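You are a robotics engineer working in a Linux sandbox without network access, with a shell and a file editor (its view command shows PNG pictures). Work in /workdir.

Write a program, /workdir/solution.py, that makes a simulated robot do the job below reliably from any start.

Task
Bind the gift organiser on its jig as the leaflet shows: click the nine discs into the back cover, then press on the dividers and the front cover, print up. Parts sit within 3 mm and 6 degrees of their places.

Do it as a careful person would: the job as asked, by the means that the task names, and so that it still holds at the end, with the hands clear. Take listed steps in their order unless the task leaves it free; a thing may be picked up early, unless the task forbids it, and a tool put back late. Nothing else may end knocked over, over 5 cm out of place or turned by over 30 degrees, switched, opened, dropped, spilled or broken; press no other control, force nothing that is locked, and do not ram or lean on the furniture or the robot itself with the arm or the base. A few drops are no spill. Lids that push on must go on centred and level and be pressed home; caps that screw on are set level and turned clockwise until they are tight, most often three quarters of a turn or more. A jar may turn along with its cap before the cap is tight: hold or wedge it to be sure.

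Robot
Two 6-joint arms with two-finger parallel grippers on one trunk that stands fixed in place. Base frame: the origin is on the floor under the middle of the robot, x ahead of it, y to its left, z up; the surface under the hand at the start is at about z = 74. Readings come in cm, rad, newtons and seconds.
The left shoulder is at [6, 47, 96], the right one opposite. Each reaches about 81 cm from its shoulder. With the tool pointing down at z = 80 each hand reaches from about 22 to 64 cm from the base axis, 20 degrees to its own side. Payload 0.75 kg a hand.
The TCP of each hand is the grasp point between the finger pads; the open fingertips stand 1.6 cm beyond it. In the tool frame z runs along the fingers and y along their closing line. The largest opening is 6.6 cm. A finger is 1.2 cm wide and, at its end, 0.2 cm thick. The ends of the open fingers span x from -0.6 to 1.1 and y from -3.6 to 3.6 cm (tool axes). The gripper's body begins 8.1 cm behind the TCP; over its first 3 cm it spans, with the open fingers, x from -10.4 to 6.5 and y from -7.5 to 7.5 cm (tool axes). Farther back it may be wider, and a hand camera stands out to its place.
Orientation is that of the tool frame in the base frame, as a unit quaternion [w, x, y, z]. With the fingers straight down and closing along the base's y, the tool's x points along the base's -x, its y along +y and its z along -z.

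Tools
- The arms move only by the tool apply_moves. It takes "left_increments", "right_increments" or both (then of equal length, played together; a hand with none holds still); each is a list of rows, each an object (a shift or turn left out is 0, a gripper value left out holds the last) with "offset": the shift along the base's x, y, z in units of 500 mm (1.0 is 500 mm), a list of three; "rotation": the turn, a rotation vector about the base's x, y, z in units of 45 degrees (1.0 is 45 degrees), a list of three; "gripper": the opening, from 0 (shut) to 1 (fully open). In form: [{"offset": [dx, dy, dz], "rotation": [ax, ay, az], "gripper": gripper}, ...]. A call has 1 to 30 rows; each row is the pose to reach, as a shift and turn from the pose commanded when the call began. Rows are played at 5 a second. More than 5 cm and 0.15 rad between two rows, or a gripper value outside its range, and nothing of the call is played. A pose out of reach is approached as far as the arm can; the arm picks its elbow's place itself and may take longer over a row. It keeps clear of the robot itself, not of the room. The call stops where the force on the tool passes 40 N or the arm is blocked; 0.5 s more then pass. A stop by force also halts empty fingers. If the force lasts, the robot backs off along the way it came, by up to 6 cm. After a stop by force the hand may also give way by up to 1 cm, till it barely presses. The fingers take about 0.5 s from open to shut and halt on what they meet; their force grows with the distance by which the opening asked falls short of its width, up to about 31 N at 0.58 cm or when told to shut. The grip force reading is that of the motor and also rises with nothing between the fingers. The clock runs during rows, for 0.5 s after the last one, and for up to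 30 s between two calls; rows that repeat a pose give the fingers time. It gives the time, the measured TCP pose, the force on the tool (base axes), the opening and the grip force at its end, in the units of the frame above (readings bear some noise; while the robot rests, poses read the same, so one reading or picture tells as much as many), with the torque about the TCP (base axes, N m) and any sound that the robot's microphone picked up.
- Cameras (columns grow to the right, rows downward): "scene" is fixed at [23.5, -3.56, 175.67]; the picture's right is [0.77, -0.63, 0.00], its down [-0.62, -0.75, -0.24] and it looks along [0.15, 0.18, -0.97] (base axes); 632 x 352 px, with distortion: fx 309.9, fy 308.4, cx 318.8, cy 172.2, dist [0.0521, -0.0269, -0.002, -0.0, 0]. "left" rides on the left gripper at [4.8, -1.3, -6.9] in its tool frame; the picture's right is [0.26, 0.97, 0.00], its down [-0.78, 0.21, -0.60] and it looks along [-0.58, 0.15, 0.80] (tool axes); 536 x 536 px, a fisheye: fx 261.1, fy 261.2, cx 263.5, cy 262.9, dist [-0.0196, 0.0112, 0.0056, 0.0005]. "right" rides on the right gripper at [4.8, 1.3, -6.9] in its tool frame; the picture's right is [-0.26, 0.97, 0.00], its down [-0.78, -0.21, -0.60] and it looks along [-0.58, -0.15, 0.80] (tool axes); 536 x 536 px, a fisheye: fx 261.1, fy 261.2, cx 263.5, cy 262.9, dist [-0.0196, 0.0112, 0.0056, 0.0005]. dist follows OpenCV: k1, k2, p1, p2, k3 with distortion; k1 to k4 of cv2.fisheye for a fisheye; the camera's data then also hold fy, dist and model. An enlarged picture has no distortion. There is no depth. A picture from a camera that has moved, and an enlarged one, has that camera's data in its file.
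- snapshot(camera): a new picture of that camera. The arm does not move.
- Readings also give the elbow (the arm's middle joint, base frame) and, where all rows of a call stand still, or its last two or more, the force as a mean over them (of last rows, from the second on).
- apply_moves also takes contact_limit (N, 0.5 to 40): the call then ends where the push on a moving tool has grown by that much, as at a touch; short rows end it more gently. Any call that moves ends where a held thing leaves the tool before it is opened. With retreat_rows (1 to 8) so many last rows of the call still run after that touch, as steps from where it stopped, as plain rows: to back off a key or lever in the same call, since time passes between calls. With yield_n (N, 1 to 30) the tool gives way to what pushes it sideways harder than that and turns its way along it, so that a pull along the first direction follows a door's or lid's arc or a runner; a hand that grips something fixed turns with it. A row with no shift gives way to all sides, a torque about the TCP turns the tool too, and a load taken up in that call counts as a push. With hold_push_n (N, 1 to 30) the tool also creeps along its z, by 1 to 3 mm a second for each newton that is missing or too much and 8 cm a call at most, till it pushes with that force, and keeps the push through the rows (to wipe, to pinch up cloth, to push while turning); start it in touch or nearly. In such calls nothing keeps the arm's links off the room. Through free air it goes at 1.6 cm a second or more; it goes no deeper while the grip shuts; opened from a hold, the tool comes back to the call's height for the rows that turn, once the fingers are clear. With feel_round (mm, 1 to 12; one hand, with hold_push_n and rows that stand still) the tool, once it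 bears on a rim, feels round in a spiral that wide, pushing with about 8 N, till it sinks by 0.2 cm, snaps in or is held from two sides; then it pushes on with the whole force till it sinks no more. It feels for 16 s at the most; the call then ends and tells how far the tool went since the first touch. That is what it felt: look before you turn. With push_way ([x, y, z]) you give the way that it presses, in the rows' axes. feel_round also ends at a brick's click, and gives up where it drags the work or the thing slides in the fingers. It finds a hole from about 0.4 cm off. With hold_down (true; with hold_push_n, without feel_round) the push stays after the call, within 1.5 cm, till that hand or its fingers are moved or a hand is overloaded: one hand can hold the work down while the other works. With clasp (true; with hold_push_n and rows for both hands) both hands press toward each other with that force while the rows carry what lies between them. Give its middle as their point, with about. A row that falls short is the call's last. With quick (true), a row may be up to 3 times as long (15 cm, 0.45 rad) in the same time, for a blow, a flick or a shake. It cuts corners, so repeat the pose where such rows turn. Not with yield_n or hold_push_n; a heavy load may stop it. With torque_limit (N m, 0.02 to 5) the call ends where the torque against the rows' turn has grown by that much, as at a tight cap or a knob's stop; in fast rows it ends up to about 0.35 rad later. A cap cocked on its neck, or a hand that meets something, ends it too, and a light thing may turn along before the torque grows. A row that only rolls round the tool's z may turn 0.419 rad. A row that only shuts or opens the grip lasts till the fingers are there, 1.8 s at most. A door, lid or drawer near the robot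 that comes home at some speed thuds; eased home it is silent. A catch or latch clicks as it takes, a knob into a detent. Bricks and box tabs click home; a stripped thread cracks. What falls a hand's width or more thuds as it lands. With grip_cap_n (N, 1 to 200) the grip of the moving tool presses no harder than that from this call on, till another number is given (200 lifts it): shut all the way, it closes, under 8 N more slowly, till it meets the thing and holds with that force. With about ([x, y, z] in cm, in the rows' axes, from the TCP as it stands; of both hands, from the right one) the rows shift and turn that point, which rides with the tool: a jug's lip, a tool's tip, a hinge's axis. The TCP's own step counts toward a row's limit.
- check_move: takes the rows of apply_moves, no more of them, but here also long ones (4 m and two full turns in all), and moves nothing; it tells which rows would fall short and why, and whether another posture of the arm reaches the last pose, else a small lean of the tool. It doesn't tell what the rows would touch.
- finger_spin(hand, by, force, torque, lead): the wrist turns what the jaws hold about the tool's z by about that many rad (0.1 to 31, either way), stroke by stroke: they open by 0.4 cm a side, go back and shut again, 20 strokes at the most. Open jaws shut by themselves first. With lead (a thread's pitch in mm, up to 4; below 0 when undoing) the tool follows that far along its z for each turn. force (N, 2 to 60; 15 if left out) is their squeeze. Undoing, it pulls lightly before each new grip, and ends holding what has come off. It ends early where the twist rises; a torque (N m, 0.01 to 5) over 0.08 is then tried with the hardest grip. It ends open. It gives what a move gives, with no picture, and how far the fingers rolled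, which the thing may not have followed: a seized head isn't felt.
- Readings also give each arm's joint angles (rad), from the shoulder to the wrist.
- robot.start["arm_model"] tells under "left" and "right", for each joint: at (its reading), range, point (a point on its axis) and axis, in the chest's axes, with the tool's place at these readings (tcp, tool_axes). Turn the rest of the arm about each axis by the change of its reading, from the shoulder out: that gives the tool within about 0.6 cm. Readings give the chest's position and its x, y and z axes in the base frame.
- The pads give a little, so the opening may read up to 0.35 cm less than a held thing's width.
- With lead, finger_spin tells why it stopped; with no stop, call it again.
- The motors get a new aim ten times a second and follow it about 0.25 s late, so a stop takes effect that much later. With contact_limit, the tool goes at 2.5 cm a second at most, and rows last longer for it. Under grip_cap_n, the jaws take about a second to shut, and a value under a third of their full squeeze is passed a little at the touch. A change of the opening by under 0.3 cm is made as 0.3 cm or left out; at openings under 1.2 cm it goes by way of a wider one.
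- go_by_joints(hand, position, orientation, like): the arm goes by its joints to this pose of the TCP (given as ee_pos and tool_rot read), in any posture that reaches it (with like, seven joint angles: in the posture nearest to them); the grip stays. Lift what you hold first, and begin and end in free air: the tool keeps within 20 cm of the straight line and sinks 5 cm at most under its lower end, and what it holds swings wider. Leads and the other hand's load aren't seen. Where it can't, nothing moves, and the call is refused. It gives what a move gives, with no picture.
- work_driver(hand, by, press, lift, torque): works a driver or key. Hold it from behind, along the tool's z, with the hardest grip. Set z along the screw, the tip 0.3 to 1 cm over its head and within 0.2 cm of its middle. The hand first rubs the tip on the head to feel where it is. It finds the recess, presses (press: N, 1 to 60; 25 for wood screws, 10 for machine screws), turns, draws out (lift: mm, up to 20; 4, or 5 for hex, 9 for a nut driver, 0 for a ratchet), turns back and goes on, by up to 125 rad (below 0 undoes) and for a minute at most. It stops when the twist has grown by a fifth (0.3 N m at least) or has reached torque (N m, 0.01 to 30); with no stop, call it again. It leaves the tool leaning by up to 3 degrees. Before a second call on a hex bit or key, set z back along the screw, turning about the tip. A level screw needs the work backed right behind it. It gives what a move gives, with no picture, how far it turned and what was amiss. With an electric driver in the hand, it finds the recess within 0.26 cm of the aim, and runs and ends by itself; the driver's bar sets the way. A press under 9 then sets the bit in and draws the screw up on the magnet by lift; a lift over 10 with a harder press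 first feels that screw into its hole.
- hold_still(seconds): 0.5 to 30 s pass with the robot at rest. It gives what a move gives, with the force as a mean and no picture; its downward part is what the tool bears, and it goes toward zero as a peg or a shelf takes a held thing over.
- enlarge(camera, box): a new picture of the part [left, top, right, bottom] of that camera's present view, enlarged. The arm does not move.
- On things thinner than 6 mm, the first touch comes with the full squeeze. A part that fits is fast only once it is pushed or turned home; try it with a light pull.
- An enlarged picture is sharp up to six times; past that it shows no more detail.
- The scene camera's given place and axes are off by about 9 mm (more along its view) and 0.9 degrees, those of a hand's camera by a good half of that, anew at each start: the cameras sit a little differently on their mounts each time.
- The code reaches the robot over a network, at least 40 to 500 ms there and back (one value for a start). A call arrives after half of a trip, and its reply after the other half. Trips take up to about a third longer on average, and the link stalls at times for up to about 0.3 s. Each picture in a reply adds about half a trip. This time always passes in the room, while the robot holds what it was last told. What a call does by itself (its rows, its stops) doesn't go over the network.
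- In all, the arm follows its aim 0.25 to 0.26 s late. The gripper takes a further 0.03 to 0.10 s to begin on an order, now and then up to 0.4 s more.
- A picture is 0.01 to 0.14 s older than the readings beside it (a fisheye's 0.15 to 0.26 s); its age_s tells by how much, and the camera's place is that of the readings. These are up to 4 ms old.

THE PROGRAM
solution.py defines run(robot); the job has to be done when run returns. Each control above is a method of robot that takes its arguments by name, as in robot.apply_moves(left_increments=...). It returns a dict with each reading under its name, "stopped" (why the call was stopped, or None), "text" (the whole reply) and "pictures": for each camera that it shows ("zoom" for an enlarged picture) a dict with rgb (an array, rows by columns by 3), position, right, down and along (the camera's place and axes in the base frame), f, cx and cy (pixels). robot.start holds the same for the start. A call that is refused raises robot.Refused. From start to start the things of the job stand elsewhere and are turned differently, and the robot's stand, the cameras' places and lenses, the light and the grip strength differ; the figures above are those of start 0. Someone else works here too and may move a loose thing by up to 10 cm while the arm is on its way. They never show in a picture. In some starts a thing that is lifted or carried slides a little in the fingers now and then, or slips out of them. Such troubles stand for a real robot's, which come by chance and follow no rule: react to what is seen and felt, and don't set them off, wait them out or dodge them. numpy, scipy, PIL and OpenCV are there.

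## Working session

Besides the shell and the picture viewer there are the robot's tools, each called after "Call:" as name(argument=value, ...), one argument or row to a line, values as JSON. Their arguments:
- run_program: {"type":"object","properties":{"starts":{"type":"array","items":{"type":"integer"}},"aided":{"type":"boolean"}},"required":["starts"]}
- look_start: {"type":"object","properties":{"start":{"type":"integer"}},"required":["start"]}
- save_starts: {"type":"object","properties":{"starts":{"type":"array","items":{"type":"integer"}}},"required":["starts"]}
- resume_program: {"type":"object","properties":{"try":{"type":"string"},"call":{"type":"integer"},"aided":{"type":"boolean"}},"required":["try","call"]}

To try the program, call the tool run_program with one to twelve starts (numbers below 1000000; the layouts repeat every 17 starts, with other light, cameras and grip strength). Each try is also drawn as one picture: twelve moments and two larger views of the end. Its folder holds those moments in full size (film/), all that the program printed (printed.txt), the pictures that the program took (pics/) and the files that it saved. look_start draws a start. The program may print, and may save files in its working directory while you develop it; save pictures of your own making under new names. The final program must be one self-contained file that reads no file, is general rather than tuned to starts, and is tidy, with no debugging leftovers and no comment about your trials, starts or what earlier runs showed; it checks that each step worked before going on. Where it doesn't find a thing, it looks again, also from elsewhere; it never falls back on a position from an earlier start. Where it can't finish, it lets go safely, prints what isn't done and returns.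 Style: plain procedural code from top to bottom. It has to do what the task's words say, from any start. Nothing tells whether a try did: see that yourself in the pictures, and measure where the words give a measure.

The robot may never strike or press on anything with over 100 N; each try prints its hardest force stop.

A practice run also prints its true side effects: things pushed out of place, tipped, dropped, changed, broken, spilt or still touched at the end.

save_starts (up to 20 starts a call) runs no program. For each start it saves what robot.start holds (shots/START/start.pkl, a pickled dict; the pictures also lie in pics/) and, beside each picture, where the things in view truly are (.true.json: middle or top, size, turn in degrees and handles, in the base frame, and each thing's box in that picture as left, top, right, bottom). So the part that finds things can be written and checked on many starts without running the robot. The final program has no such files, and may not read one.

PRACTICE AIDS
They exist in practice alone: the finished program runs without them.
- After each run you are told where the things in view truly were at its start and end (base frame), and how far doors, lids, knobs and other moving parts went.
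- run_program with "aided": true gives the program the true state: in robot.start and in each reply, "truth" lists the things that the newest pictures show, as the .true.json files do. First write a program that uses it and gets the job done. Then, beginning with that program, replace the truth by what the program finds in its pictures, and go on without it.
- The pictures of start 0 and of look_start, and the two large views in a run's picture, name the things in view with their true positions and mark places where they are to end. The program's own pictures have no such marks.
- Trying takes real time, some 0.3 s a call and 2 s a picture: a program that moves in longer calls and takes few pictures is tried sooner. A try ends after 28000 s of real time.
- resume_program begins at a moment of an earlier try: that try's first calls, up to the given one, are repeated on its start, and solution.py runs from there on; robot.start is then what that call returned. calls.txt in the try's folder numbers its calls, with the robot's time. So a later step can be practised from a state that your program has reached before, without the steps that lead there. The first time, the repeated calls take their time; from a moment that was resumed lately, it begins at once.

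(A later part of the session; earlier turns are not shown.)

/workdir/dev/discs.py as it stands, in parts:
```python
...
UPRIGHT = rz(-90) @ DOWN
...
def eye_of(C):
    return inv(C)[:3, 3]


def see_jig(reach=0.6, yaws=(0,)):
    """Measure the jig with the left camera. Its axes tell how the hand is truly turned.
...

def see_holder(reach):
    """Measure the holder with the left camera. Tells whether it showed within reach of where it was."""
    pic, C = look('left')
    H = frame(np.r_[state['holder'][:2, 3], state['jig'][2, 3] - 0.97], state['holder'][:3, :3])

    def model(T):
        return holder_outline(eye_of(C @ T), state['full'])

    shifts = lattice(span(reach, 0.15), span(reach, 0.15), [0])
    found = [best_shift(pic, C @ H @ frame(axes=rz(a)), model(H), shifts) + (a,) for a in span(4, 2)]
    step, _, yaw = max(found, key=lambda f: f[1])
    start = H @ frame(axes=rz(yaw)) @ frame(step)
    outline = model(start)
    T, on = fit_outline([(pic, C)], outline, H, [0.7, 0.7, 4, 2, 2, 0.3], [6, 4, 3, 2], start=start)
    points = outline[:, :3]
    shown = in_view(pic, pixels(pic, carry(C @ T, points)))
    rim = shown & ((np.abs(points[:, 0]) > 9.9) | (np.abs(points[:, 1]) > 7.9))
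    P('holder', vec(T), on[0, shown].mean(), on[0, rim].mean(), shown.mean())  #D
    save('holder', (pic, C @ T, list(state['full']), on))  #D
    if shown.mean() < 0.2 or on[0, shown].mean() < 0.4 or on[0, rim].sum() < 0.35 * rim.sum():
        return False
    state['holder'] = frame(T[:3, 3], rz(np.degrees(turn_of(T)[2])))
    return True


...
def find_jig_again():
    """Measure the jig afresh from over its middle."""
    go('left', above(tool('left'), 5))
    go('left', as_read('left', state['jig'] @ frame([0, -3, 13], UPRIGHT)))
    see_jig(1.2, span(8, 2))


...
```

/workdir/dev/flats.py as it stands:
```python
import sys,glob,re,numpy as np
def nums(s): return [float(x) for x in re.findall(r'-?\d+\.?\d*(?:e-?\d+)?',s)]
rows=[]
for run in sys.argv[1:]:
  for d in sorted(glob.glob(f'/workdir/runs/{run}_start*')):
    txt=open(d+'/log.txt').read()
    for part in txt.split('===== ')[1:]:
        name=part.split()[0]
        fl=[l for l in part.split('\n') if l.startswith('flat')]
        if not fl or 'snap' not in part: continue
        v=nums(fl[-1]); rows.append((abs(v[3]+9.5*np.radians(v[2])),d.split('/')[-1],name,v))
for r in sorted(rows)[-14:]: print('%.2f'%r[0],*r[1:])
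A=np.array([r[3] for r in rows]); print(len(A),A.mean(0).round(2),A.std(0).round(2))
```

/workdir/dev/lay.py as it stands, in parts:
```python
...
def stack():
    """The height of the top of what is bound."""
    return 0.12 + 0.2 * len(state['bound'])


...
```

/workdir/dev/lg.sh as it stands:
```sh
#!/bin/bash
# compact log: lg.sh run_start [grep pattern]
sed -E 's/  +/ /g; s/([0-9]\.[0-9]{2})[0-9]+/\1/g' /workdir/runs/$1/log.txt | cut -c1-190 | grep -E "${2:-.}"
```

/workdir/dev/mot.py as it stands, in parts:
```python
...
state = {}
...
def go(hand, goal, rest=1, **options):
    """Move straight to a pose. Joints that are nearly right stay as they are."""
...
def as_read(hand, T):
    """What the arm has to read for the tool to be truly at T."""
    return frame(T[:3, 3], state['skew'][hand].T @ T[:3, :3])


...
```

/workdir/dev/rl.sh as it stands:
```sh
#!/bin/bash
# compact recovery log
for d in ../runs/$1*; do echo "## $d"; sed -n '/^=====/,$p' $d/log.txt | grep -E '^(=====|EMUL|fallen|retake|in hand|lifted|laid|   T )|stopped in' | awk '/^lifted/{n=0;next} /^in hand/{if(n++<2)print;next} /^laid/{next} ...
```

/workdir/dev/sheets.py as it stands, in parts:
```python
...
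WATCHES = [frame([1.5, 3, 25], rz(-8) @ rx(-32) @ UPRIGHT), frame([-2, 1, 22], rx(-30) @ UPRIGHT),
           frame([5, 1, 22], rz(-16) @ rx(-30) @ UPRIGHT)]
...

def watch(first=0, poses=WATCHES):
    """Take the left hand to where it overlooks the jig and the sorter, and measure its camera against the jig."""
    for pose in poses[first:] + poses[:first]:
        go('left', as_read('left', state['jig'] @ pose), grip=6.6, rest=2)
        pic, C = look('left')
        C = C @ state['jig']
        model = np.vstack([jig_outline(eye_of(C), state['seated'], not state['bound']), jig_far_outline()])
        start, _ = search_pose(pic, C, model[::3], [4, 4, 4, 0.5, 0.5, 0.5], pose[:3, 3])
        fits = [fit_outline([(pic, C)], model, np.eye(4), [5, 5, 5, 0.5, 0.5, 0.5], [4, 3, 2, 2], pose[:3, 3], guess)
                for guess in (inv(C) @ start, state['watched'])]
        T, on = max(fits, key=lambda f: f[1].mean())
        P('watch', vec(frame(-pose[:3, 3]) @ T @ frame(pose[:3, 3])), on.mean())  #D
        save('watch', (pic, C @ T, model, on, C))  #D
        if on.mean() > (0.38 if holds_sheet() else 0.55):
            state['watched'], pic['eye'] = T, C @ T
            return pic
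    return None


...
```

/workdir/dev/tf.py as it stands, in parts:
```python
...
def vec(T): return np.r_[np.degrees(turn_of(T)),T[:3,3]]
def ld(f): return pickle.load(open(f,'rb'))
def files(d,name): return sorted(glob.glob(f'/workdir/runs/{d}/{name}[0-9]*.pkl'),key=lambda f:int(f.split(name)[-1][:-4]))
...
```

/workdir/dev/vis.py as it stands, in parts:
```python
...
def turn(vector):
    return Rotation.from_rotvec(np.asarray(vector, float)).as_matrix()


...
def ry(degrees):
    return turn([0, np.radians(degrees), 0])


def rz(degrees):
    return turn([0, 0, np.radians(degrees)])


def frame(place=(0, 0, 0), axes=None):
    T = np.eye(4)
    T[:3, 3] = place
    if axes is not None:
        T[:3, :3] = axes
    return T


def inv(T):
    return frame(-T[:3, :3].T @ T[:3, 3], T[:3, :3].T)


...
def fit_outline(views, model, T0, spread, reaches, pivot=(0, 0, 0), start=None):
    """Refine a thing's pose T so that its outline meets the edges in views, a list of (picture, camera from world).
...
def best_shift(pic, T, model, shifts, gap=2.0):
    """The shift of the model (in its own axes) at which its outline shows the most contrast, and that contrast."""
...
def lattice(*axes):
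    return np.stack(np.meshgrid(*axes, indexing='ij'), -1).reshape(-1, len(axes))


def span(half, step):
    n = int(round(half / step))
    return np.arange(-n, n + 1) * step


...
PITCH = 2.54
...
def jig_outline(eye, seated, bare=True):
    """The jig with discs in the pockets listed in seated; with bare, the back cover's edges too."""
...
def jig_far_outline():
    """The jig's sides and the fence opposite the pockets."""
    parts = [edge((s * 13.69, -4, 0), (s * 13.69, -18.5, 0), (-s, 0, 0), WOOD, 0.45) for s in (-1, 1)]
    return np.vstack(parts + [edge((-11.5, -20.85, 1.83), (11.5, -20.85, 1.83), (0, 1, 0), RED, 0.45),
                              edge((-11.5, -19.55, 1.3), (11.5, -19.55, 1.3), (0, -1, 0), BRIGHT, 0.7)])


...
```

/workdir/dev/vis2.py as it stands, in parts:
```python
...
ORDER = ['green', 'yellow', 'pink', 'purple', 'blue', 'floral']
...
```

```bash
cd /workdir/dev; mkdir -p bak053; cp head.py vis.py vis2.py mot.py discs.py sheets.py fallen.py lay.py main.py bak053/; python3 strokes.py 2 053 | paste - - | sed -E 's/_start/ /; s/\t +/ /' | cut -c1-260; ./rl.sh 053 | head -40; for d in ../runs/053_start*; do n=$(grep -c '=== DISC' $d/log.txt); [ $n -ne 9 ] && echo $d $n; done; python3 flats.py 053 | tail -4
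```

```text
053 214 green 6 -3° 0.1 -1.0 0.3 | -3° -0.0 -1.1 0.3 F | -1° -0.0 -0.7 0.2 F | -1° -0.0 -0.6 0.2 B | -1° -0.0 -0.6 0.2 F | -1° -0.0 -0.5 0.2
053 216 green 2 -3° 0.0 -0.9 0.2 F | -0° -0.0 -0.5 0.2
053 217 green 2 -1° -0.0 -0.7 0.2 F | -0° -0.0 -0.5 0.2
053 218 green 2 -1° 0.0 -0.8 0.2 F | -0° -0.1 -0.5 0.2
053 219 pink 4 -3° 0.0 -0.5 1.2 B | -3° 0.0 -0.4 1.3 F | -2° -0.1 -0.6 1.3 F | -0° -0.0 -0.4 0.6
053 220 green 2 -2° 0.0 -0.7 0.5 F | -0° 0.0 -0.5 0.2
053 220 purple 2 0° 0.0 -1.7 0.9 F | 0° -0.1 -0.5 0.8
053 221 green 3 -4° -0.2 0.1 2.2 B | -3° -0.1 -1.0 0.2 F | -0° -0.0 -0.5 0.2
053 222 green 4 -3° -0.0 -1.0 0.3 F | -3° -0.0 -0.9 0.3 F | -1° 0.1 -0.2 0.9 | -0° -0.1 -0.5 0.2
## ../runs/053_start212
===== green 318.4
in hand [ 0.25 -0.28  0.1 ] [-0.44 -0.75 -0.13]
in hand [ 0.07 -0.21 -0.04] [ 1.82 -0.82 -0.27]
===== yellow 395.5
in hand [-0.04 -0.52  0.15] [-0.4  -0.32 -0.53]
in hand [-0.05 -0.36  0.18] [ 0.67 -0.8  -0.94]
===== pink 463.5
in hand [ 0.02 -0.25 -0.26] [-0.77 -0.28 -0.44]
in hand [ 0.08 -0.38 -0.23] [ 1.04 -1.39 -0.35]
===== purple 525.0
in hand [ 0.05 -0.37  0.21] [-1.79 -0.39 -0.49]
in hand [ 0.04 -0.4   0.03] [ 0.71 -0.63 -1.03]
===== blue 589.0
in hand [ 0.15 -0.16  0.94] [-2.39  0.63 -0.08]
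in hand [0.2 0.1 0.7] [-0.11  0.25 -0.69]
===== floral 657.0
in hand [ 0.14 -0.02  0.14] [-0.48 -0.58 -0.54]
in hand [0.28 0.32 0.87] [-0.7  -0.88 -0.7 ]
## ../runs/053_start213
===== green 341.8
in hand [ 0.25 -0.54 -0.3 ] [-0.76 -0.65 -0.67]
in hand [-0.18 -0.42 -0.26] [ 1.4  -0.87  0.44]
===== yellow 413.3
in hand [ 0.14 -0.65  0.15] [-1.22 -0.28 -1.06]
in hand [-0.26 -0.43  0.09] [ 0.95 -0.24 -0.47]
===== pink 478.2
in hand [ 0.3  -0.65 -0.47] [-0.38  0.41 -1.16]
in hand [-0.12 -0.55 -0.29] [ 1.98  0.15 -0.18]
===== purple 541.1
in hand [ 1.33 -2.92 -0.04] [-0.67 -0.38 -0.28]
in hand [-0.    0.33 -0.09] [-0.78 -0.22 -0.34]
===== blue 610.6
in hand [ 0.21 -0.42 -0.08] [-1.34 -0.44 -2.91]
in hand [-0.13 -0.38 -0.23] [ 0.99 -0.24 -2.29]
===== floral 672.2
in hand [ 0.32 -0.41 -0.19] [ 0.21  0.75 -1.37]
in hand [-0.18 -0.05  0.15] [ 0.1  -0.26 -0.32]
## ../runs/053_start214
===== green 340.6
0.12 053_start222 green [-0.15, 0.0, -0.32, -0.07, -0.49, 0.23]
0.13 053_start214 green [-0.02, 0.0, -0.66, -0.02, -0.5, 0.23]
0.13 053_start223 pink [0.11, 0.0, 0.6, 0.03, -0.52, 0.62]
72 [-0.13  0.   -0.12 -0.01 -0.48  0.73] [0.15 0.   0.35 0.03 0.04 0.34]
```

```bash
cd /workdir/dev; cat head.py vis.py
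```

```text
"""Bind the gift organiser on its jig.

The left hand clicks the nine discs into the back cover. Then, sheet by sheet, the right hand takes a sheet from the
sorter and lays it on the discs while the left camera watches, and the left hand presses it home. Things are measured
by fitting their outlines to the pictures of the hand cameras. Lengths are in cm.
"""
import numpy as np
import cv2
from scipy.optimize import linear_sum_assignment
from scipy.spatial.transform import Rotation


# ---------------------------------------------------------------- geometry

def turn(vector):
    return Rotation.from_rotvec(np.asarray(vector, float)).as_matrix()


def turn_of(matrix):
    return Rotation.from_matrix(matrix[:3, :3]).as_rotvec()


def rx(degrees):
    return turn([np.radians(degrees), 0, 0])


def ry(degrees):
    return turn([0, np.radians(degrees), 0])


def rz(degrees):
    return turn([0, 0, np.radians(degrees)])


def frame(place=(0, 0, 0), axes=None):
    T = np.eye(4)
    T[:3, 3] = place
    if axes is not None:
        T[:3, :3] = axes
    return T


def inv(T):
    return frame(-T[:3, :3].T @ T[:3, 3], T[:3, :3].T)


def carry(T, points):
    return np.asarray(points, float) @ T[:3, :3].T + T[:3, 3]


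def camera_frame(pic):
    axes = np.column_stack([pic['right'], pic['down'], pic['along']])
    return frame(pic['position'], Rotation.from_matrix(axes).as_matrix())


def tool_frame(reply, hand):
    w, x, y, z = reply[hand + '_tool_rot']
    return frame(reply[hand + '_ee_pos'], Rotation.from_quat([x, y, z, w]).as_matrix())


def pixels(pic, points):
    """Pixels of points given in the camera's own axes."""
    x, y, z = points[..., 0], points[..., 1], points[..., 2]
    model = pic.get('model')
    if model == 'fisheye':
        k = pic['dist']
        r = np.maximum(np.hypot(x, y), 1e-9)
        a = np.arctan2(r, z)
        a2 = a * a
        s = a * (1 + a2 * (k[0] + a2 * (k[1] + a2 * (k[2] + a2 * k[3])))) / r
        s = np.where(a < 1.3, s, 1e3)
        x, y = x * s, y * s
    else:
        z = np.maximum(z, 1e-3)
        x, y = x / z, y / z
        if pic.get('dist') is not None:
            k1, k2, p1, p2, k3 = pic['dist']
            r2 = np.minimum(x * x + y * y, 2.0)
            s = 1 + r2 * (k1 + r2 * (k2 + r2 * k3))
            x, y = (x * s + 2 * p1 * x * y + p2 * (r2 + 2 * x * x),
                    y * s + p1 * (r2 + 2 * y * y) + 2 * p2 * x * y)
    return np.stack([pic['cx'] + pic['f'] * x, pic['cy'] + pic.get('fy', pic['f']) * y], -1)


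def in_view(pic, uv, margin=2):
    h, w = pic['rgb'].shape[:2]
    ok = (uv[..., 0] > margin) & (uv[..., 0] < w - 1 - margin) & (uv[..., 1] > margin) & (uv[..., 1] < h - 1 - margin)
    if pic.get('model') == 'fisheye':
        ok &= np.hypot(uv[..., 0] - pic['cx'], uv[..., 1] - pic['cy']) < 1.06 * pic['f'] - margin
    return ok


def colours(pic, uv):
    """Red, green and blue at these pixels, and how golden they are whatever the light."""
    if 'float' not in pic:
        rgb = np.asarray(pic['rgb'], np.float32)
        pic['float'] = np.dstack([rgb, 700 * (rgb[..., 1] - rgb[..., 2]) / (rgb.sum(2) + 40)])
    flat = uv.reshape(-1, uv.shape[-2], 2).astype(np.float32)
    out = cv2.remap(pic['float'], flat, None, cv2.INTER_LINEAR, borderMode=cv2.BORDER_REPLICATE)
    return out.reshape(uv.shape[:-1] + (4,))


# ---------------------------------------------------------------- fitting outlines to a picture

RED, GREEN, BLUE, GOLD = np.eye(4)
BRIGHT = 0.58 * (RED + GREEN + BLUE)
WOOD = 0.8 * RED - 0.5 * BLUE
ANY = np.zeros(4)


def edge(a, b, side, contrast=BRIGHT, step=0.25):
    """Rows of point, direction, side and the change of colour expected toward that side."""
    a, b = np.asarray(a, float), np.asarray(b, float)
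    length = np.linalg.norm(b - a)
    n = max(1, int(round(length / step)))
    points = a + np.outer((np.arange(n) + 0.5) / n, b - a)
    return np.hstack([points, np.tile(np.r_[(b - a) / length, side, contrast], (n, 1))])


def edge_profiles(pic, T, model, reach):
    """For each model point: its pixel, the outline's normal there, and the edge strength along that normal."""
    P = carry(T, model[:, :3])
    uv = pixels(pic, P)
    along = pixels(pic, P + 0.01 * model[:, 3:6] @ T[:3, :3].T) - uv
    along /= np.maximum(np.linalg.norm(along, axis=1, keepdims=True), 1e-9)
    normal = along[:, ::-1] * [1, -1]
    side = pixels(pic, P + 0.01 * model[:, 6:9] @ T[:3, :3].T) - uv
    normal *= np.where((side * normal).sum(1) < 0, -1, 1)[:, None]
    s = np.arange(-2 * int(reach) - 4, 2 * int(reach) + 5) / 2
    grid = uv[:, None] + s[None, :, None] * normal[:, None]
    profile = sum(colours(pic, grid + k * along[:, None]) for k in (-1.5, -0.5, 0.5, 1.5)) / 4
    change = (profile[:, 4:] + profile[:, 3:-1] - profile[:, 1:-3] - profile[:, :-4]) / 2
    strength = np.where(model[:, 9:].any(1)[:, None], np.einsum('nsc,nc->ns', change, model[:, 9:]),
                        np.linalg.norm(change[..., :3], axis=2))
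    strength = np.where(in_view(pic, grid[:, 2:-2]), strength, 0)
    if 'hidden' in pic:
        at = np.clip(np.round(grid[:, 2:-2]).astype(int), 0, np.array(pic['hidden'].shape[::-1]) - 1)
        strength = np.where(pic['hidden'][at[..., 1], at[..., 0]], 0, strength)
    return uv, normal, s[2:-2], strength


def find_edges(pic, T, model, reach, least=12):
    uv, normal, s, strength = edge_profiles(pic, T, model, reach)
    mid = strength[:, 1:-1]
    peak = (mid >= strength[:, :-2]) & (mid > strength[:, 2:]) & (strength[:, :-2] > 0) & (strength[:, 2:] > 0)
    score = np.where(peak & (mid > least), np.sqrt(np.maximum(mid, 0)) * np.exp(-(s[1:-1] / reach) ** 2), 0)
    i, n = score.argmax(1) + 1, np.arange(len(model))
    a, b, c = strength[n, i - 1], strength[n, i], strength[n, i + 1]
    shift = s[i] + 0.25 * (a - c) / np.minimum(a - 2 * b + c, -1e-6)
    weight = np.where(score.max(1) > 0, np.clip(b / 50, 0.2, 1), 0)
    return uv, normal, np.where(weight > 0, shift, 0), weight


def fit_outline(views, model, T0, spread, reaches, pivot=(0, 0, 0), start=None):
    """Refine a thing's pose T so that its outline meets the edges in views, a list of (picture, camera from world).

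    spread: how far T0 may be off (degrees about, then cm along, the thing's axes at pivot). Returns the pose and,
    for each view and point, whether an edge lies on it."""
    P = frame(pivot)
    sigma = np.r_[np.radians(spread[:3]), spread[3:]]
    T = T0 if start is None else start
    for reach in reaches:
        M = model(T) if callable(model) else model
        D = inv(T0 @ P) @ T @ P
        x = np.r_[turn_of(D), D[:3, 3]]
        rows, shifts, weights = [], [], []
        for pic, C in views:
            uv, normal, shift, weight = find_edges(pic, C @ T, M, reach)
            J = np.empty((len(M), 6))
            for k, d in enumerate(np.eye(6) * 1e-4):
                nudged = C @ T @ P @ frame(d[3:], turn(d[:3])) @ inv(P)
                J[:, k] = ((pixels(pic, carry(nudged, M[:, :3])) - uv) * normal).sum(1) / 1e-4
            rows.append(np.where(weight[:, None] > 0, J, 0))
            shifts.append(shift)
            weights.append(weight)
        J, shift, weight = np.vstack(rows), np.concatenate(shifts), np.concatenate(weights)
        d = np.zeros(6)
        for width in np.geomspace(reach, max(reach / 6, 0.5), 8):
            w = weight / (1 + ((shift - J @ d) / width) ** 2) ** 2 / max(width, 1.0) ** 2
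            d = np.linalg.solve(J.T @ (w[:, None] * J) + np.diag(sigma ** -2.0), J.T @ (w * shift) - x / sigma ** 2)
        T = T @ P @ frame(d[3:], turn(d[:3])) @ inv(P)
    return T, ((weight > 0) & (np.abs(shift - J @ d) < 1.0)).reshape(len(views), -1)


def best_shift(pic, T, model, shifts, gap=2.0):
    """The shift of the model (in its own axes) at which its outline shows the most contrast, and that contrast."""
    _, normal, _, _ = edge_profiles(pic, T, model, 1)
    signed = model[:, 9:].any(1)
    scores = []
    for part in np.array_split(shifts, 1 + len(shifts) * len(model) // 200000):
        uv = pixels(pic, carry(T, model[None, :, :3] + part[:, None]))
        change = colours(pic, uv + gap * normal) - colours(pic, uv - gap * normal)
        strength = np.where(signed, np.einsum('snc,nc->sn', change, model[:, 9:]), np.linalg.norm(change[..., :3], axis=2))
        scores.append(np.where(in_view(pic, uv), np.tanh(strength / 50), 0).mean(1))
    scores = np.concatenate(scores)
    return shifts[scores.argmax()], scores.max()


def contrast_at(pic, T, model, normal, moves, pivot, gap):
    """How much contrast the outline shows after each of these moves (turn about pivot, then shift; its own axes)."""
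    turned = np.einsum('sij,nj->sni', turn(moves[:, :3]), model[:, :3] - pivot) + (pivot + moves[:, None, 3:])
    uv = pixels(pic, carry(T, turned))
    change = colours(pic, uv + gap * normal) - colours(pic, uv - gap * normal)
    strength = np.where(model[:, 9:].any(1), np.einsum('snc,nc->sn', change, model[:, 9:]), np.linalg.norm(change[..., :3], axis=2))
    return np.where(in_view(pic, uv), np.tanh(strength / 50), 0).mean(1)


def search_pose(pic, T, model, spread, pivot, count=2400):
    """The pose near T at which the outline shows the most contrast: the best of many tries breed the next ones."""
    rng = np.random.default_rng(0)
    pivot = np.asarray(pivot, float)
    sigma = np.r_[np.radians(spread[:3]), spread[3:]]
    _, normal, _, _ = edge_profiles(pic, T, model, 1)
    moves = rng.normal(size=(3 * count, 6)) * sigma
    for n, gap in enumerate((5, 4, 3, 2.5, 2, 1.5)):
        scores = contrast_at(pic, T, model, normal, moves, pivot, gap) - 0.004 * ((moves / sigma) ** 2).sum(1)
        best = moves[np.argsort(-scores)[:count // 40]]
        young = best[rng.integers(len(best), size=count)] + rng.normal(size=(count, 6)) * sigma * 0.35 * 0.7 ** n
        moves = np.vstack([best, young])
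    return T @ frame(pivot + best[0, 3:], turn(best[0, :3])) @ frame(-pivot), scores.max()


def lattice(*axes):
    return np.stack(np.meshgrid(*axes, indexing='ij'), -1).reshape(-1, len(axes))


def span(half, step):
    n = int(round(half / step))
    return np.arange(-n, n + 1) * step


# ---------------------------------------------------------------- the fingers

def finger_outline(width):
    parts = []
    for s in (-1, 1):
        front, back = np.array([0.82, s * (width / 2 + 0.166), 1.6]), np.array([-0.157, s * width / 2, 1.6])
        up_front, up_back = np.array([0.204, s * 0.419, -1]), np.array([-0.348, s * 0.091, -1])
        parts += [edge(back + [0.15, 0, 0], back + [0.85, 0, 0], (0, 0, 1), step=0.07),
                  edge(front + 0.2 * up_front, front + 2.2 * up_front, (0, 0, 1), step=0.14),
                  edge(back + 0.2 * up_back, back + 2.7 * up_back, (0, 0, 1), step=0.16)]
    return np.vstack(parts)


def fit_fingers(pic, nominal, width):
    """Where the tool truly is in the camera's axes, from the outline of its open fingers."""
    model = finger_outline(width)
    shift, _ = best_shift(pic, nominal, model, lattice(span(1.5, 0.15), span(1.35, 0.15), span(1.5, 0.3)), gap=3)
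    T, on = fit_outline([(pic, np.eye(4))], model, nominal, [0.15, 0.15, 0.15, 0.6, 0.6, 0.6], [6, 4, 3, 2],
                        pivot=inv(nominal)[:3, 3], start=nominal @ frame(shift))
    return T, on.mean()


# ---------------------------------------------------------------- discs and their holder
# A disc's frame has x along its axis. The holder's has its origin on its top, and x along the discs' axes.

RADIUS = 1.6
HALF_THICK = 0.35
SEATS = [np.array([7.0 * i, 5.2 * j, 0.7]) for j in (-1, 0, 1) for i in (-1, 0, 1)]


def disc_outline(centre, eye, lowest, step=0.2):
    """The outline of an upright disc as seen from eye, without what lies under the height lowest."""
    rounding = 0.25
    ray = (centre - eye) / np.linalg.norm(centre - eye)
    e1 = np.cross(ray, [1, 0, 0])
    e1 /= np.linalg.norm(e1)
    angles = np.linspace(0, 2 * np.pi, 240)[:, None]
    out = np.cos(angles) * e1 + np.sin(angles) * np.cross(ray, e1)
    for _ in range(3):
        radial = out * [0, 1, 1]
        radial /= np.maximum(np.linalg.norm(radial, axis=1, keepdims=True), 1e-9)
        P = centre + (RADIUS - rounding) * radial + (HALF_THICK - rounding) * np.sign(out) * [1, 0, 0] + rounding * out
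        rays = (P - eye) / np.linalg.norm(P - eye, axis=1, keepdims=True)
        out = out - (out * rays).sum(1, keepdims=True) * rays
        out /= np.linalg.norm(out, axis=1, keepdims=True)
    flat = np.diff(P, axis=0)
    flat -= np.outer(flat @ ray, ray)
    way = np.r_[0, np.cumsum(np.linalg.norm(flat, axis=1))]
    at = np.arange(step / 2, way[-1], step)
    P, out = (np.column_stack([np.interp(at, way, a[:, k]) for k in range(3)]) for a in (P, out))
    along = np.cross(out, P - eye)
    along /= np.linalg.norm(along, axis=1, keepdims=True)
    return np.hstack([P, along, out, np.tile(-GOLD, (len(P), 1))])[P[:, 2] > lowest]


def slot_outline(x, y):
    parts = [edge((x + s * 0.39, y - 1.45, 0), (x + s * 0.39, y + 1.45, 0), (s, 0, 0), RED, 0.35) for s in (-1, 1)]
    parts += [edge((x - 0.27, y + s * 1.6, 0), (x + 0.27, y + s * 1.6, 0), (0, s, 0), RED, 0.18) for s in (-1, 1)]
    return np.vstack(parts)


def holder_outline(eye, full):
    """The holder's rim, with discs in the seats listed in full and the other slots empty."""
    parts = [disc_outline(seat, eye, 0.2, 0.45) if k in full else slot_outline(*seat[:2]) for k, seat in enumerate(SEATS)]
    corners = np.array([[10, 8, 0], [-10, 8, 0], [-10, -8, 0], [10, -8, 0], [10, 8, 0]], float)
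    for a, b in zip(corners[:-1], corners[1:]):
        inward = np.cross([0, 0, 1], b - a) / np.linalg.norm(b - a)
        side_shows = (eye - a) @ inward < 0
        parts.append(edge(a, b, inward, BRIGHT if side_shows else WOOD, 0.3))
    return np.vstack(parts)


# ---------------------------------------------------------------- the jig
# Its frame: the origin in the middle pocket, on the wood; x along the spine, y away from the cover, z up.

PITCH = 2.54
SPINE = -0.45
POCKETS = [np.array([k * PITCH, 0, 0.6]) for k in range(-4, 5)]


def jig_outline(eye, seated, bare=True):
    """The jig with discs in the pockets listed in seated; with bare, the back cover's edges too."""
    parts = [edge((-13.4, 2.74, 0), (13.4, 2.74, 0), (0, -1, 0), WOOD, 0.5)]
    for k, centre in enumerate(POCKETS):
        x = centre[0]
        if k in seated:
            disc = disc_outline(centre, eye, 0.3, 0.3)
            ground = disc[:, 1] + (disc[:, 1] - eye[1]) * disc[:, 2] / (eye[2] - disc[:, 2])
            parts.append(disc[ground > SPINE + 0.2])
        else:
            parts.append(edge((x - 0.25, 1.6, 0), (x + 0.25, 1.6, 0), (0, 1, 0), RED, 0.17))
            for s in (-1, 1):
                parts.append(edge((x + s * 0.395, -0.2, 0), (x + s * 0.395, 1.45, 0), (s, 0, 0), RED, 0.27))
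                parts.append(edge((x + s * 0.14, -1.19, 0.12), (x + s * 0.3, -1.19, 0.12), (0, 1, 0), RED))
        if k < 8 and bare:
            parts.append(edge((x + 0.6, SPINE, 0.12), (x + 1.94, SPINE, 0.12), (0, 1, 0), GREEN, 0.45))
    for s in (-1, 1):
        parts.append(edge((s * 13.69, 2.4, 0), (s * 13.69, -4, 0), (-s, 0, 0), WOOD, 0.45))
        if bare:
            parts.append(edge((s * 12.09, -1, 0.1), (s * 12.09, -19, 0.1), (s, 0, 0), GREEN, 0.6))
    return np.vstack(parts)


def jig_far_outline():
    """The jig's sides and the fence opposite the pockets."""
    parts = [edge((s * 13.69, -4, 0), (s * 13.69, -18.5, 0), (-s, 0, 0), WOOD, 0.45) for s in (-1, 1)]
    return np.vstack(parts + [edge((-11.5, -20.85, 1.83), (11.5, -20.85, 1.83), (0, 1, 0), RED, 0.45),
                              edge((-11.5, -19.55, 1.3), (11.5, -19.55, 1.3), (0, -1, 0), BRIGHT, 0.7)])


# ---------------------------------------------------------------- searching the table

CELL = 0.4


def table_map(pic, C, xs, ys, z):
    """The table from above, as whether each cell is wooden or red, and whether it is red."""
    cells = lattice(xs, ys, [z]).reshape(len(xs), len(ys), 3)
    uv = pixels(pic, carry(C, cells))
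    r, g, b, _ = np.moveaxis(colours(pic, uv), -1, 0)
    tint = np.dstack([g - b, r - g]) / (r + g + b + 30)[..., None]
    seen = in_view(pic, uv) & (r + g + b > 170)
    tint -= np.median(tint[seen], axis=0) if seen.any() else 0
    tint = np.clip((tint - (0.006, 0.07)) / (0.022, 0.08), 0, 1) * seen[..., None]
    return np.dstack([tint.max(2), tint[..., 1]]).astype(np.float32)


def search_table(pic, C, pattern, z, from_y):
    """The pose on the table at which a pattern of boxes (x, y, half sizes, tint) matches best, and how well."""
    offsets = span(np.linalg.norm(np.abs(pattern[0][:2]) + pattern[0][2:4]), CELL)
    xs, ys = np.arange(25 + offsets[0], 65 - offsets[0], CELL), np.arange(from_y + offsets[0], 55 - offsets[0], CELL)
    tint = table_map(pic, C, xs, ys, z)
    best = (-1, None)
    for yaw in span(40, 4):
        local = lattice(offsets, offsets) @ rz(yaw)[:2, :2]
        template = np.zeros((len(local), 2), np.float32)
        mask = np.zeros((len(local), 2), np.float32)
        for box in pattern:
            inside = (np.abs(local - box[:2]) < box[2:4]).all(1)
            template[inside], mask[inside] = box[4:], 1
        shape = (len(offsets), len(offsets), 2)
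        match = cv2.matchTemplate(tint, template.reshape(shape), cv2.TM_CCOEFF_NORMED, mask=mask.reshape(shape))
        match = np.where(np.isfinite(match) & (match <= 1), match, 0)
        i, j = np.unravel_index(match.argmax(), match.shape)
        if match[i, j] > best[0]:
            best = (match[i, j], frame([xs[i] - offsets[0], ys[j] - offsets[0], z], rz(yaw)))
    return best[1], best[0]


JIG_PATTERN = [(0, -9.7, 16, 14.5, 0, 0), (0, -9.7, 13.7, 12.5, 1, 0), (0, -9.95, 12.1, 9.5, 1, 1)]
HOLDER_PATTERN = [(0, 0, 12.5, 10.5, 0, 0), (0, 0, 10, 8, 1, 0)]
```

```bash
cd /workdir/dev; cat fallen.py; cat build.py
```

```text
# ---------------------------------------------------------------- finding a sheet that has slipped from the fingers

SURVEYS = [frame([-13, -2, 26], rz(14) @ rx(-26) @ UPRIGHT), frame([1.5, 0, 36], rz(-8) @ rx(-18) @ UPRIGHT), WATCHES[0]]
LIT = {'green': [(74, 108, 62), (52, 64, 29)], 'yellow': [(211, 158, 47)], 'pink': [(221, 132, 117)],
       'purple': [(108, 55, 77), (94, 48, 57)], 'blue': [(74, 100, 127), (70, 79, 94)], 'floral': []}
BACKGROUND = [(182, 167, 148), (204, 162, 107), (200, 165, 135), (60, 55, 48), (170, 55, 45)]


def covers(name, points, margin=0):
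    """Which of these points in a sheet's plane lie on it."""
    half, width = sheet_size(name)
    x, y = points[:, 0], points[:, 1]
    on_tab = (np.abs(x - tab_start(name) - 2.3) < 2.3 + margin) & (name != 'floral')
    return (np.abs(x) < half + margin) & (y < margin) & (y > -width - on_tab - margin)


def sheet_maps(pic, name):
    """For each pixel: how like this divider it looks (-1 to 1), and how deep in the sorter another sheet stands there."""
    shades = np.log(cv2.GaussianBlur(np.asarray(pic['rgb'], np.float32), (0, 0), 0.8) + 8) - state['light']

    def distance(tints):
        apart = shades[:, :, None] - np.log(np.array(tints, np.float32) + 8)
        return np.sqrt(3 * apart.var(3) + (0.2 * apart.mean(3)) ** 2).min(2)

    rival, depth = np.minimum(distance(BACKGROUND), 0.4), np.full(shades.shape[:2], 99.0)
    face = lattice(span(12.5, 0.05), span(10, 0.05) - 9.5, [0])
    for slot, other in sorted(state['slots'].items(), reverse=True):
        uv = pixels(pic, carry(pic['eye'] @ in_slot(state['sorter'], slot), face[covers(other, face)]))
        u, v = np.clip(uv.round().astype(int), 0, len(depth) - 1).T
        depth[v, u], rival[v, u] = slot * SLOT_PITCH, np.minimum(rival, distance(TINTS[other] + LIT[other]))[v, u]
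    like = np.tanh((rival - distance(TINTS[name] + LIT[name])) / 0.06)
    return np.dstack([cv2.GaussianBlur(like, (0, 0), 1), depth]).astype(np.float32)


def coverage(views, name, turns, places):
    """For poses of a sheet in the sorter's frame: how much of its colour it would cover in the views, less all else."""
    points = lattice(span(13, 1.0), np.r_[np.arange(-20.25, -15, 0.5), np.arange(-14.5, 1, 1.0)], [0])
    points = points[covers(name, points, 1.2)]
    area = np.where(points[:, 1] < -15, 0.5, 1.0)
    on = covers(name, points) & ~(np.abs(points[:, :2] - (0.5, -9.4)) < (2.1, 5.3)).all(1)
    where = np.einsum('sij,nj->sni', turns, points) + places[:, None]
    total = 0
    for pic, maps in views:
        C = pic['eye'] @ state['sorter']
        uv = pixels(pic, carry(C, where))
        like, depth = np.moveaxis(cv2.remap(maps, uv.astype(np.float32), None, cv2.INTER_NEAREST), -1, 0)
        rays = eye_of(C) - where
        size = np.maximum(np.einsum('sni,si->sn', rays, turns[:, :, 2]), 0) / np.linalg.norm(rays, axis=2) ** 3 * 45 ** 2
        shown = in_view(pic, uv) & (-where[..., 2] < depth)
        total += (np.where(on, like, -0.5 * np.maximum(like, 0)) * shown * size * area).sum(1)
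    return total / len(views)


def search_fallen(views, name, slot):
    """The pose in which a sheet best matches its colour in the views: the best of many tries breed the next ones."""
    rng = np.random.default_rng(0)
    pivot = np.array([0, -14, 0])
    sigma = np.r_[np.radians([14, 5, 9]), 3, 3, 4]
    middle = pivot + [0, -3, -slot * SLOT_PITCH]
    moves = rng.normal(size=(3000, 6)) * sigma
    for n in range(24):
        turns = turn(moves[:, :3])
        scores = coverage(views, name, turns, middle + moves[:, 3:] - turns @ pivot) - 0.3 * ((moves / sigma) ** 2).sum(1)
        best = moves[np.argsort(-scores)[:40]]
        a, b, c = best[rng.integers(len(best), size=(3, 500))]
        moves = np.vstack([best, a + 0.6 * (b - c) + rng.normal(size=a.shape) * sigma * 0.25 * 0.85 ** n])
    return state['sorter'] @ frame(middle + best[0, 3:], turn(best[0, :3])) @ frame(-pivot)


def raised_by(S):
    """How much higher than in a slit the upper corners of a sheet stand, the nearer one first."""
    return carry(S, np.array(CORNERS) + (0, -18, 0))[:, 2] - SORTER_FLOOR - 18


def in_slit(S):
    return np.abs(raised_by(S)).max() < 1.8 and S[2, 1] < -0.97


def fit_fallen(pics, name):
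    """The pose of a divider that stands in or on the sorter, by its colour and then its edges, or None."""
    views = [(pic, sheet_maps(pic, name)) for pic in pics]
    S = search_fallen(views, name, state['drawn'])
    depth = -carry(inv(state['sorter']) @ S, (0, -14, 0))[2]
    for pic, maps in views:
        pic['hidden'] = cv2.dilate(np.uint8(maps[..., 1] < depth - 1.2), np.ones((3, 3))) > 0
    S, on = fit_outline([(pic, pic['eye']) for pic in pics], face_outline(name), S, [10, 4, 4, 1, 1, 1], [4, 3, 2, 2], (0, -16, 0))
    P('fallen', vec(inv(in_slot(state['sorter'], state['drawn'])) @ S), on.sum(1), carry(state['jig'] @ S, (0, -9.5, 0)))  #D
    return S if on.sum(1).mean() > (15 if in_slit(S) else 70) else None


def find_fallen(name):
    """Look from several sides for a sheet that has slipped. Returns its pose if it stands in or on the sorter, or None."""
    slit, T = in_slot(state['sorter'], state['drawn']), tool('right')
    set_grip('right', 1.5)
    go('right', frame(np.r_[T[:2, 3], max(T[2, 3], state['jig'][2, 3] + 36)], T[:3, :3]), rest=0)
    go('right', as_read('right', for_right(above(slit, 20) @ grip_on(name))))
    pics = [pic for pic in (watch(n, SURVEYS) for n in range(len(SURVEYS))) if pic]
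    if not pics:
        return None
    if behind_others(slit):
        see_sorter(pics[-1])
    save('fall', (name, {k: v for k, v in state.items() if k not in ('robot', 'reply')}, 'truth' in state['robot'].start and truth(name), [{k: v for k, v in p.items() if k != 'float'} for p in pics], None))  #D
    S = see_sheet(pics[-1], name, slit, [2, 2, 4, 1, 1, 0.5], MIDDLE) if name == 'floral' else fit_fallen(pics, name)
    ptruth(name)  #D
    return S if S is not None and S[2, 1] < -0.6 and -1.8 < carry(S, CORNERS)[:, 2].min() - SORTER_FLOOR < 6.8 else None


def retake_sheet(name, S, attempt):
    """Grip a sheet where it has come down; each further attempt aims a little differently. Returns its pose, or None."""
    jaws = 4.0 if raised_by(S)[0] > 2.5 else 2.1
    if in_slit(S):
        along, _, depth = carry(inv(state['sorter']) @ S, (0, -16, 0))
        free = sorted(set(range(len(ORDER))) - set(state['slots']),
                      key=lambda k: abs(k + depth / SLOT_PITCH) - 0.8 * (k == state['drawn']))
        slot = free[attempt // 3 % len(free)]
        jaws = jaws_for(slot)
        if behind_others(S):
            S = in_slot(state['sorter'], slot) @ frame([along, 0, 0])
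        P('retake in slit', along, depth, slot)  #D
    S = S @ frame([0, 0, (0, 0.3, -0.3)[attempt % 3] * jaws])
    go('right', above(as_read('right', for_right(S) @ grip_on(name) @ frame([0, 0, -7.5])), 5), grip=jaws, rest=0)
    if reach_sheet(name, S, jaws):
        set_grip('right', 0)
    if not holds_sheet() or opening('right') > 0.15:
        back_off(jaws)
        return None
    return S
import sys,re
args=sys.argv[1:]
final=args==['final']
files=['head.py','vis.py','vis2.py','mot.py']+([] if final else ['devlog.py'])+['discs.py','sheets.py','fallen.py','lay.py']+(['main.py'] if final or not args else args)
s=''.join(open(f).read() for f in files)
if final: s=''.join(l for l in s.splitlines(True) if not l.rstrip().endswith('#D'))
open('../solution.py','w').write(s)
compile(s,'solution.py','exec')
print(len(s.splitlines()),'lines')
import symtable,builtins
top=symtable.symtable(s,'solution.py','exec')
known={x.get_name() for x in top.get_symbols() if x.is_assigned() or x.is_imported() or x.is_namespace()}|set(dir(builtins))
def walk(t):
    for x in t.get_symbols():
        if x.is_global() and x.is_referenced() and x.get_name() not in known: print('UNDEFINED',x.get_name(),'in',t.get_name())
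    for c in t.get_children(): walk(c)
walk(top)
```

```bash
cd /workdir/dev; for d in ../runs/0{32,42,48,49,53}_start*; do echo -n "$(basename $d | sed s/_start/:/) s$(grep -c '^search' $d/log.txt) f$(grep -c '^fallen' $d/log.txt) c$(grep -c '^corner' $d/log.txt); "; done; echo; python3 - <<'E'
import glob,re,numpy as np
def nums(s): return [float(x) for x in re.findall(r'-?\d+\.?\d*(?:e-?\d+)?',s)]
for run in ('032','042','049','053'):
  for d in sorted(glob.glob(f'/workdir/runs/{run}_start*')):
    L=open(d+'/log.txt').read().split('\n')
    H=np.array([nums(l) for l in L if l.startswith('holder')])
    S=np.array([nums(l[l.index('['):])[:7] for l in L if l.startswith('sheet ')])
    S=S[(S[:,0]<-85)&(S[:,5]<0)&(S[:,6]>.6)]
    ih=np.array([nums(l) for l in L if l.startswith('in hand')] or [[0]*6])
    m=np.ptp(H[:,3:5],axis=0).max(); 
    if m>1.3 or np.ptp(S[:,1])>3 or np.abs(ih[:,:2]).max()>1.3: print(d.split('/')[-1],'holder',m.round(1),'sorter yaw',np.ptp(S[:,1]).round(1),'in hand',np.abs(ih).max(0).round(1))
E
./lg.sh 053_start213 | sed -n '/===== purple/,/laid/p' | grep -vE "^glance|^stage" | cut -c1-130 | sed -n '12,40p'
```

```text
032:172 s2 f0 c6; 032:173 s2 f0 c6; 032:174 s2 f0 c6; 032:178 s2 f0 c6; 032:179 s2 f0 c6; 032:180 s2 f0 c6; 032:181 s2 f0 c6; 032:182 s2 f0 c6; 032:183 s2 f0 c6; 032:184 s2 f0 c8; 032:185 s2 f0 c6; 032:186 s2 f0 c6; 042:187 s2 f0 c6; 042:188 s2 f0 c7; 042:189 s2 f0 c7; 042:190 s2 f0 c6; 042:191 s2 f0 c7; 042:192 s2 f0 c7; 042:193 s2 f0 c6; 042:194 s2 f0 c6; 042:195 s2 f0 c6; 042:196 s2 f0 c1; 042:197 s2 f0 c6; 042:198 s2 f0 c6; 048:10 s2 f4 c6; 048:11 s2 f5 c6; 048:8 s2 f4 c6; 048:9 s2 f3 c6; 049:200 s2 f0 c1; 049:201 s2 f0 c6; 049:202 s2 f0 c6; 049:203 s2 f0 c6; 049:204 s2 f0 c5; 049:205 s2 f0 c6; 049:206 s2 f0 c6; 049:207 s2 f0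 c6; 049:208 s2 f0 c6; 049:209 s2 f0 c6; 049:210 s2 f0 c6; 049:211 s2 f0 c6; 053:212 s2 f0 c6; 053:213 s2 f0 c6; 053:214 s2 f1 c6; 053:215 s2 f0 c6; 053:216 s2 f0 c6; 053:217 s2 f0 c6; 053:218 s2 f0 c6; 053:219 s2 f0 c6; 053:220 s2 f0 c6; 053:221 s2 f0 c6; 053:222 s2 f0 c6; 053:223 s2 f0 c6; 
042_start191 holder 0.5 sorter yaw 3.0 in hand [0 0 0 0 0 0]
049_start201 holder 0.6 sorter yaw 0.8 in hand [2.  3.1 0.6 2.  2.1 3.1]
053_start213 holder 0.5 sorter yaw 1.5 in hand [1.3 2.9 0.5 2.  0.9 2.9]
053_start214 holder 0.4 sorter yaw 2.1 in hand [1.  2.9 0.5 3.2 1.8 3.4]
053_start217 holder 0.5 sorter yaw 0.8 in hand [0.8 2.4 0.5 3.3 2.5 1.6]
 556.0 r [ 1.24 0.15 -1.22] 4 p [ 29.05 -13.14 92.43] F [-1.0, 0.3, 4.4] w 2.14 0.1 
 557.4 r [ 0.92 -0.01 -0.83] 4 p [ 29.97 -13.16 91.59] F [-1.5, 0.8, 4.4] w 2.14 0.0 
sheet purple [-91.85 -1.65 1.6 -1.1 -31.83 -1.35] 0.91 [-1.86 0.02 -0. -0.01 -0.01 -0. ]
 559.3 r [0. 0. 0.] 2 g0.0 p [ 30.07 -13.16 91.62] F [-0.8, 3.4, 5.6] w 0.03 31.5 
 560.9 r [-0.04 0.39 4.57] 5 p [ 30.03 -13.18 94.42] F [0.9, -0.7, -8.3] w 0.03 31.9 
 562.9 r [ 0.02 -1.95 18.59] 7 p [ 30.19 -14.28 112.99] F [0.2, 1.2, -8.2] w 0.03 31.6 
lifted [-0.03 -0.1 0.19 -0.03 0.84 0.22]
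sheet purple [-82.17 -0.94 1.48 -2.38 -30.11 17.23] 0.96 [ 0.67 0.38 0.28 -1.35 2.91 0.08]
in hand [ 1.33 -2.92 -0.04] [-0.67 -0.38 -0.28]
 565.1 r [ 1.21 -1.2 2.91] 5 p [ 31.39 -15.36 116.1 ] F [2.1, 5.1, -2.3] w 0.03 31.3 
sheet purple [-82.67 -0.97 2.1 -1.31 -31.3 20.6 ] 0.98 [ 0.1 -0.16 0.35 0.01 -0.33 0.05]
in hand [-0. 0.33 -0.09] [-0.78 -0.22 -0.34]
 567.5 r [ 1.22 11.63 -2.29] 6 p [ 32.52 -4.51 114.48] F [-4.2, -11.7, -6.0] w 0.03 31.0 
 569.9 r [ -0.15 12.28 -14.95] 9 p [32.43 7.65 99.51] F [-2.8, -12.8, -0.3] w 0.03 31.4 
sheet purple [-59.93 -0.3 -0.85 0.65 -1.21 6.5 ] 0.77 [-1.93 0.14 -0.85 0.36 0.13 -0.23]
in hand [-0.35 0.12 -0.19] [ 1.71 -0.06 0.6 ]
 572.4 r [-0.36 -0.09 -2.96] 6 p [32.12 7.85 97.14] F [1.5, 3.6, 4.5] w 0.03 32.3 
sheet purple [-57.95 -0.35 -0.14 0.22 -0.3 4.47] 0.84 [-0.24 -0.01 -0.06 0.06 0.01 0.05]
in hand [-0.41 0.11 -0.24] [ 1.95 -0.05 0.64]
 574.4 r [-0.09 -0.14 -1.22] 4 p [31.95 7.7 95.94] F [-0.5, 2.9, 4.1] w 0.03 32.1 
sheet purple [-57.91 -0.15 0.16 -0.03 -0.43 3.22] 0.82 [ 0.1 0.12 -0.16 0.04 0.01 -0.02]
in hand [-0.45 0.09 -0.22] [ 1.85 -0.15 0.81]
 576.8 r [ 0.05 0.01 -1.29] 6 p [31.99 7.7 94.58] F [-0.1, 0.3, 4.4] w 0.03 31.9 
sheet purple [-58.17 0.09 -0.06 0.05 -0.53 1.84] 0.83 [-0.16 -0.09 -0.01 0.02 -0.03 0.03]
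in hand [-0.47 0.12 -0.26] [ 2.01 -0.06 0.81]
 578.8 r [-0.01 -0. -0.77] 4 p [31.95 7.71 93.92] F [0.3, 3.2, 4.3] w 0.03 32.6 
sheet purple [-57.09 0.03 -0. 0.05 -0.23 1.23] 0.88 [ 0.92 -0.1 0.19 0.05 0.1 -0.11]
in hand [-0.52 0.01 -0.15] [1.09 0.04 0.63]
 581.0 r [0. 0. 0.] 2 g1.0 p [31.95 7.7 93.88] F [-0.6, -1.3, -0.3] w 1.05 0.0 
```

```bash
cd /workdir/dev; python3 - <<'E'
def sub(f,a,b):
    s=open(f).read(); assert s.count(a)==1,(f,a,s.count(a)); open(f,'w').write(s.replace(a,b))
sub('vis.py','''def ry(degrees):
    return turn([0, np.radians(degrees), 0])


''','')
s=open('vis.py').read()
a=s.index("    model = pic.get('model')\n"); b=s.index("    return np.stack([pic['cx'] + pic['f'] * x")
s=s[:a]+'''    if pic.get('model') == 'fisheye':
        k = pic['dist']
        r = np.maximum(np.hypot(x, y), 1e-9)
        a = np.arctan2(r, z)
        a2 = a * a
        s = np.where(a < 1.3, a * (1 + a2 * (k[0] + a2 * (k[1] + a2 * (k[2] + a2 * k[3])))) / r, 1e3)
    else:
        s = 1 / np.maximum(z, 1e-3)
'''+s[b:].replace("pic['f'] * x, pic['cy'] + pic.get('fy', pic['f']) * y]","pic['f'] * s * x, pic['cy'] + pic.get('fy', pic['f']) * s * y]",1)
open('vis.py','w').write(s)
sub('discs.py','''def see_holder(reach):''','''def follow_jig():
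    """Search widely for a jig that doesn't show where it was. Tells whether it has turned up elsewhere."""
    pic, C = look('left')
    C = C @ state['jig'] @ state['watched']

    def model(T):
        return np.vstack([jig_outline(eye_of(C @ T), state['seated'], not state['bound']), jig_far_outline()])

    shifts = lattice(span(12, 0.3), span(12, 0.3), [0])
    found = [best_shift(pic, C @ frame(axes=rz(a)), model(np.eye(4))[::2], shifts, 3) + (a,) for a in span(8, 2)]
    step, _, yaw = max(found, key=lambda f: f[1])
    starts = [frame(axes=rz(yaw)) @ frame(step + [k * PITCH, 0, 0]) for k in (-1, 0, 1)]
    fits = [fit_outline([(pic, C)], model(T), T, [3, 3, 3, 2, 2, 1], [8, 5, 3, 2, 2]) for T in starts]
    T, on = max(fits, key=lambda f: f[1].mean())
    P('follow', vec(T), [f[1].mean() for f in fits])  #D
    moved = frame(T[:3, 3] * [1, 1, 0])
    if on.mean() < 0.5 or np.linalg.norm(moved[:3, 3]) < 1:
        return False
    state['jig'] = state['jig'] @ moved
    if state['sorter'] is not None:
        state['sorter'] = inv(moved) @ state['sorter']
    return True


def see_holder(reach):''')
sub('discs.py','''    go('left', as_read('left', state['jig'] @ frame([0, -3, 13], UPRIGHT)))
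    see_jig(1.2, span(8, 2))
''','''    for _ in range(2):
        go('left', as_read('left', state['jig'] @ frame([0, -3, 13], UPRIGHT)))
        if not follow_jig():
            break
    see_jig(1.2, span(8, 2))
''')
sub('sheets.py','''            state['watched'], pic['eye'] = T, C @ T
            return pic
    return None
''','''            state['watched'], pic['eye'] = T, C @ T
            return pic
    return watch(first, poses, False) if follow and follow_jig() else None
''')
sub('sheets.py','def watch(first=0, poses=WATCHES):','def watch(first=0, poses=WATCHES, follow=True):')
E
cat > /tmp/v1.py <<'E'
import os; os.chdir('/workdir/dev')
exec(open('tf.py').read().split("if __name__")[0])
rng=np.random.default_rng(1)
def P(*a): print('   ',a[0],a[1],np.array(a[2]),end=' ')
for d in ('053_start212','053_start215','053_start218','053_start221','049_start204','049_start205'):
    fs=files(d,'watch')
    for f,b in ((fs[0],0),(fs[-1],5)):
        pic,CT,model,on,C=ld(f)
        dd=np.r_[rng.uniform(-7,7,2),0]
        state.update(jig=frame(dd),watched=np.eye(4),seated=list(range(9)),bound=ORDER[:b],sorter=None)
        look=lambda h:(pic,CT)
        t=time.time(); r=follow_jig(); print(r,state['jig'][:2,3],round(time.time()-t,1))
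E
python3 /tmp/v1.py
```

```text
    follow [ 0.01 -0.01  0.01 -0.17 -6.31  0.  ] [0.51 0.88 0.51] True [-0. -0.] 1.3
    follow [ 0.   -0.    0.    4.98 -6.28  0.  ] [0.62 0.97 0.6 ] True [-0.  0.] 1.1
    follow [ 0.01  0.01 -0.    2.64  1.07  0.  ] [0.54 0.85 0.53] True [ 0. -0.] 1.3
    follow [ 0.01  0.    0.   -4.59  1.27  0.  ] [0.61 0.95 0.62] True [-0. -0.] 0.9
    follow [ 0.02  0.01 -0.   -0.69  6.62  0.01] [0.5  0.89 0.51] True [0. 0.] 1.2
    follow [ 0.02  0.   -0.01 -3.55 -0.53  0.01] [0.64 0.95 0.6 ] True [0. 0.] 1.0
    follow [-0.    0.    0.    2.38 -4.04  0.  ] [0.51 0.89 0.51] True [0. 0.] 1.3
    follow [-0.   -0.01  0.01  2.75  0.65 -0.  ] [0.61 0.96 0.59] True [-0. -0.] 1.0
    follow [-0.   -0.01  0.01  5.12  1.36 -0.  ] [0.51 0.88 0.51] True [-0. -0.] 1.3
    follow [-1.25 -0.08  0.05  4.14  3.29 -0.07] [0.4  0.73 0.4 ] True [-0.01 -0.04] 1.0
    follow [ 0.03  0.03 -0.01 -3.5   3.08  0.01] [0.5  0.89 0.53] True [0. 0.] 1.3
    follow [ 0.02  0.02 -0.01  0.21 -6.73  0.01] [0.62 0.96 0.59] True [0. 0.] 1.2
```

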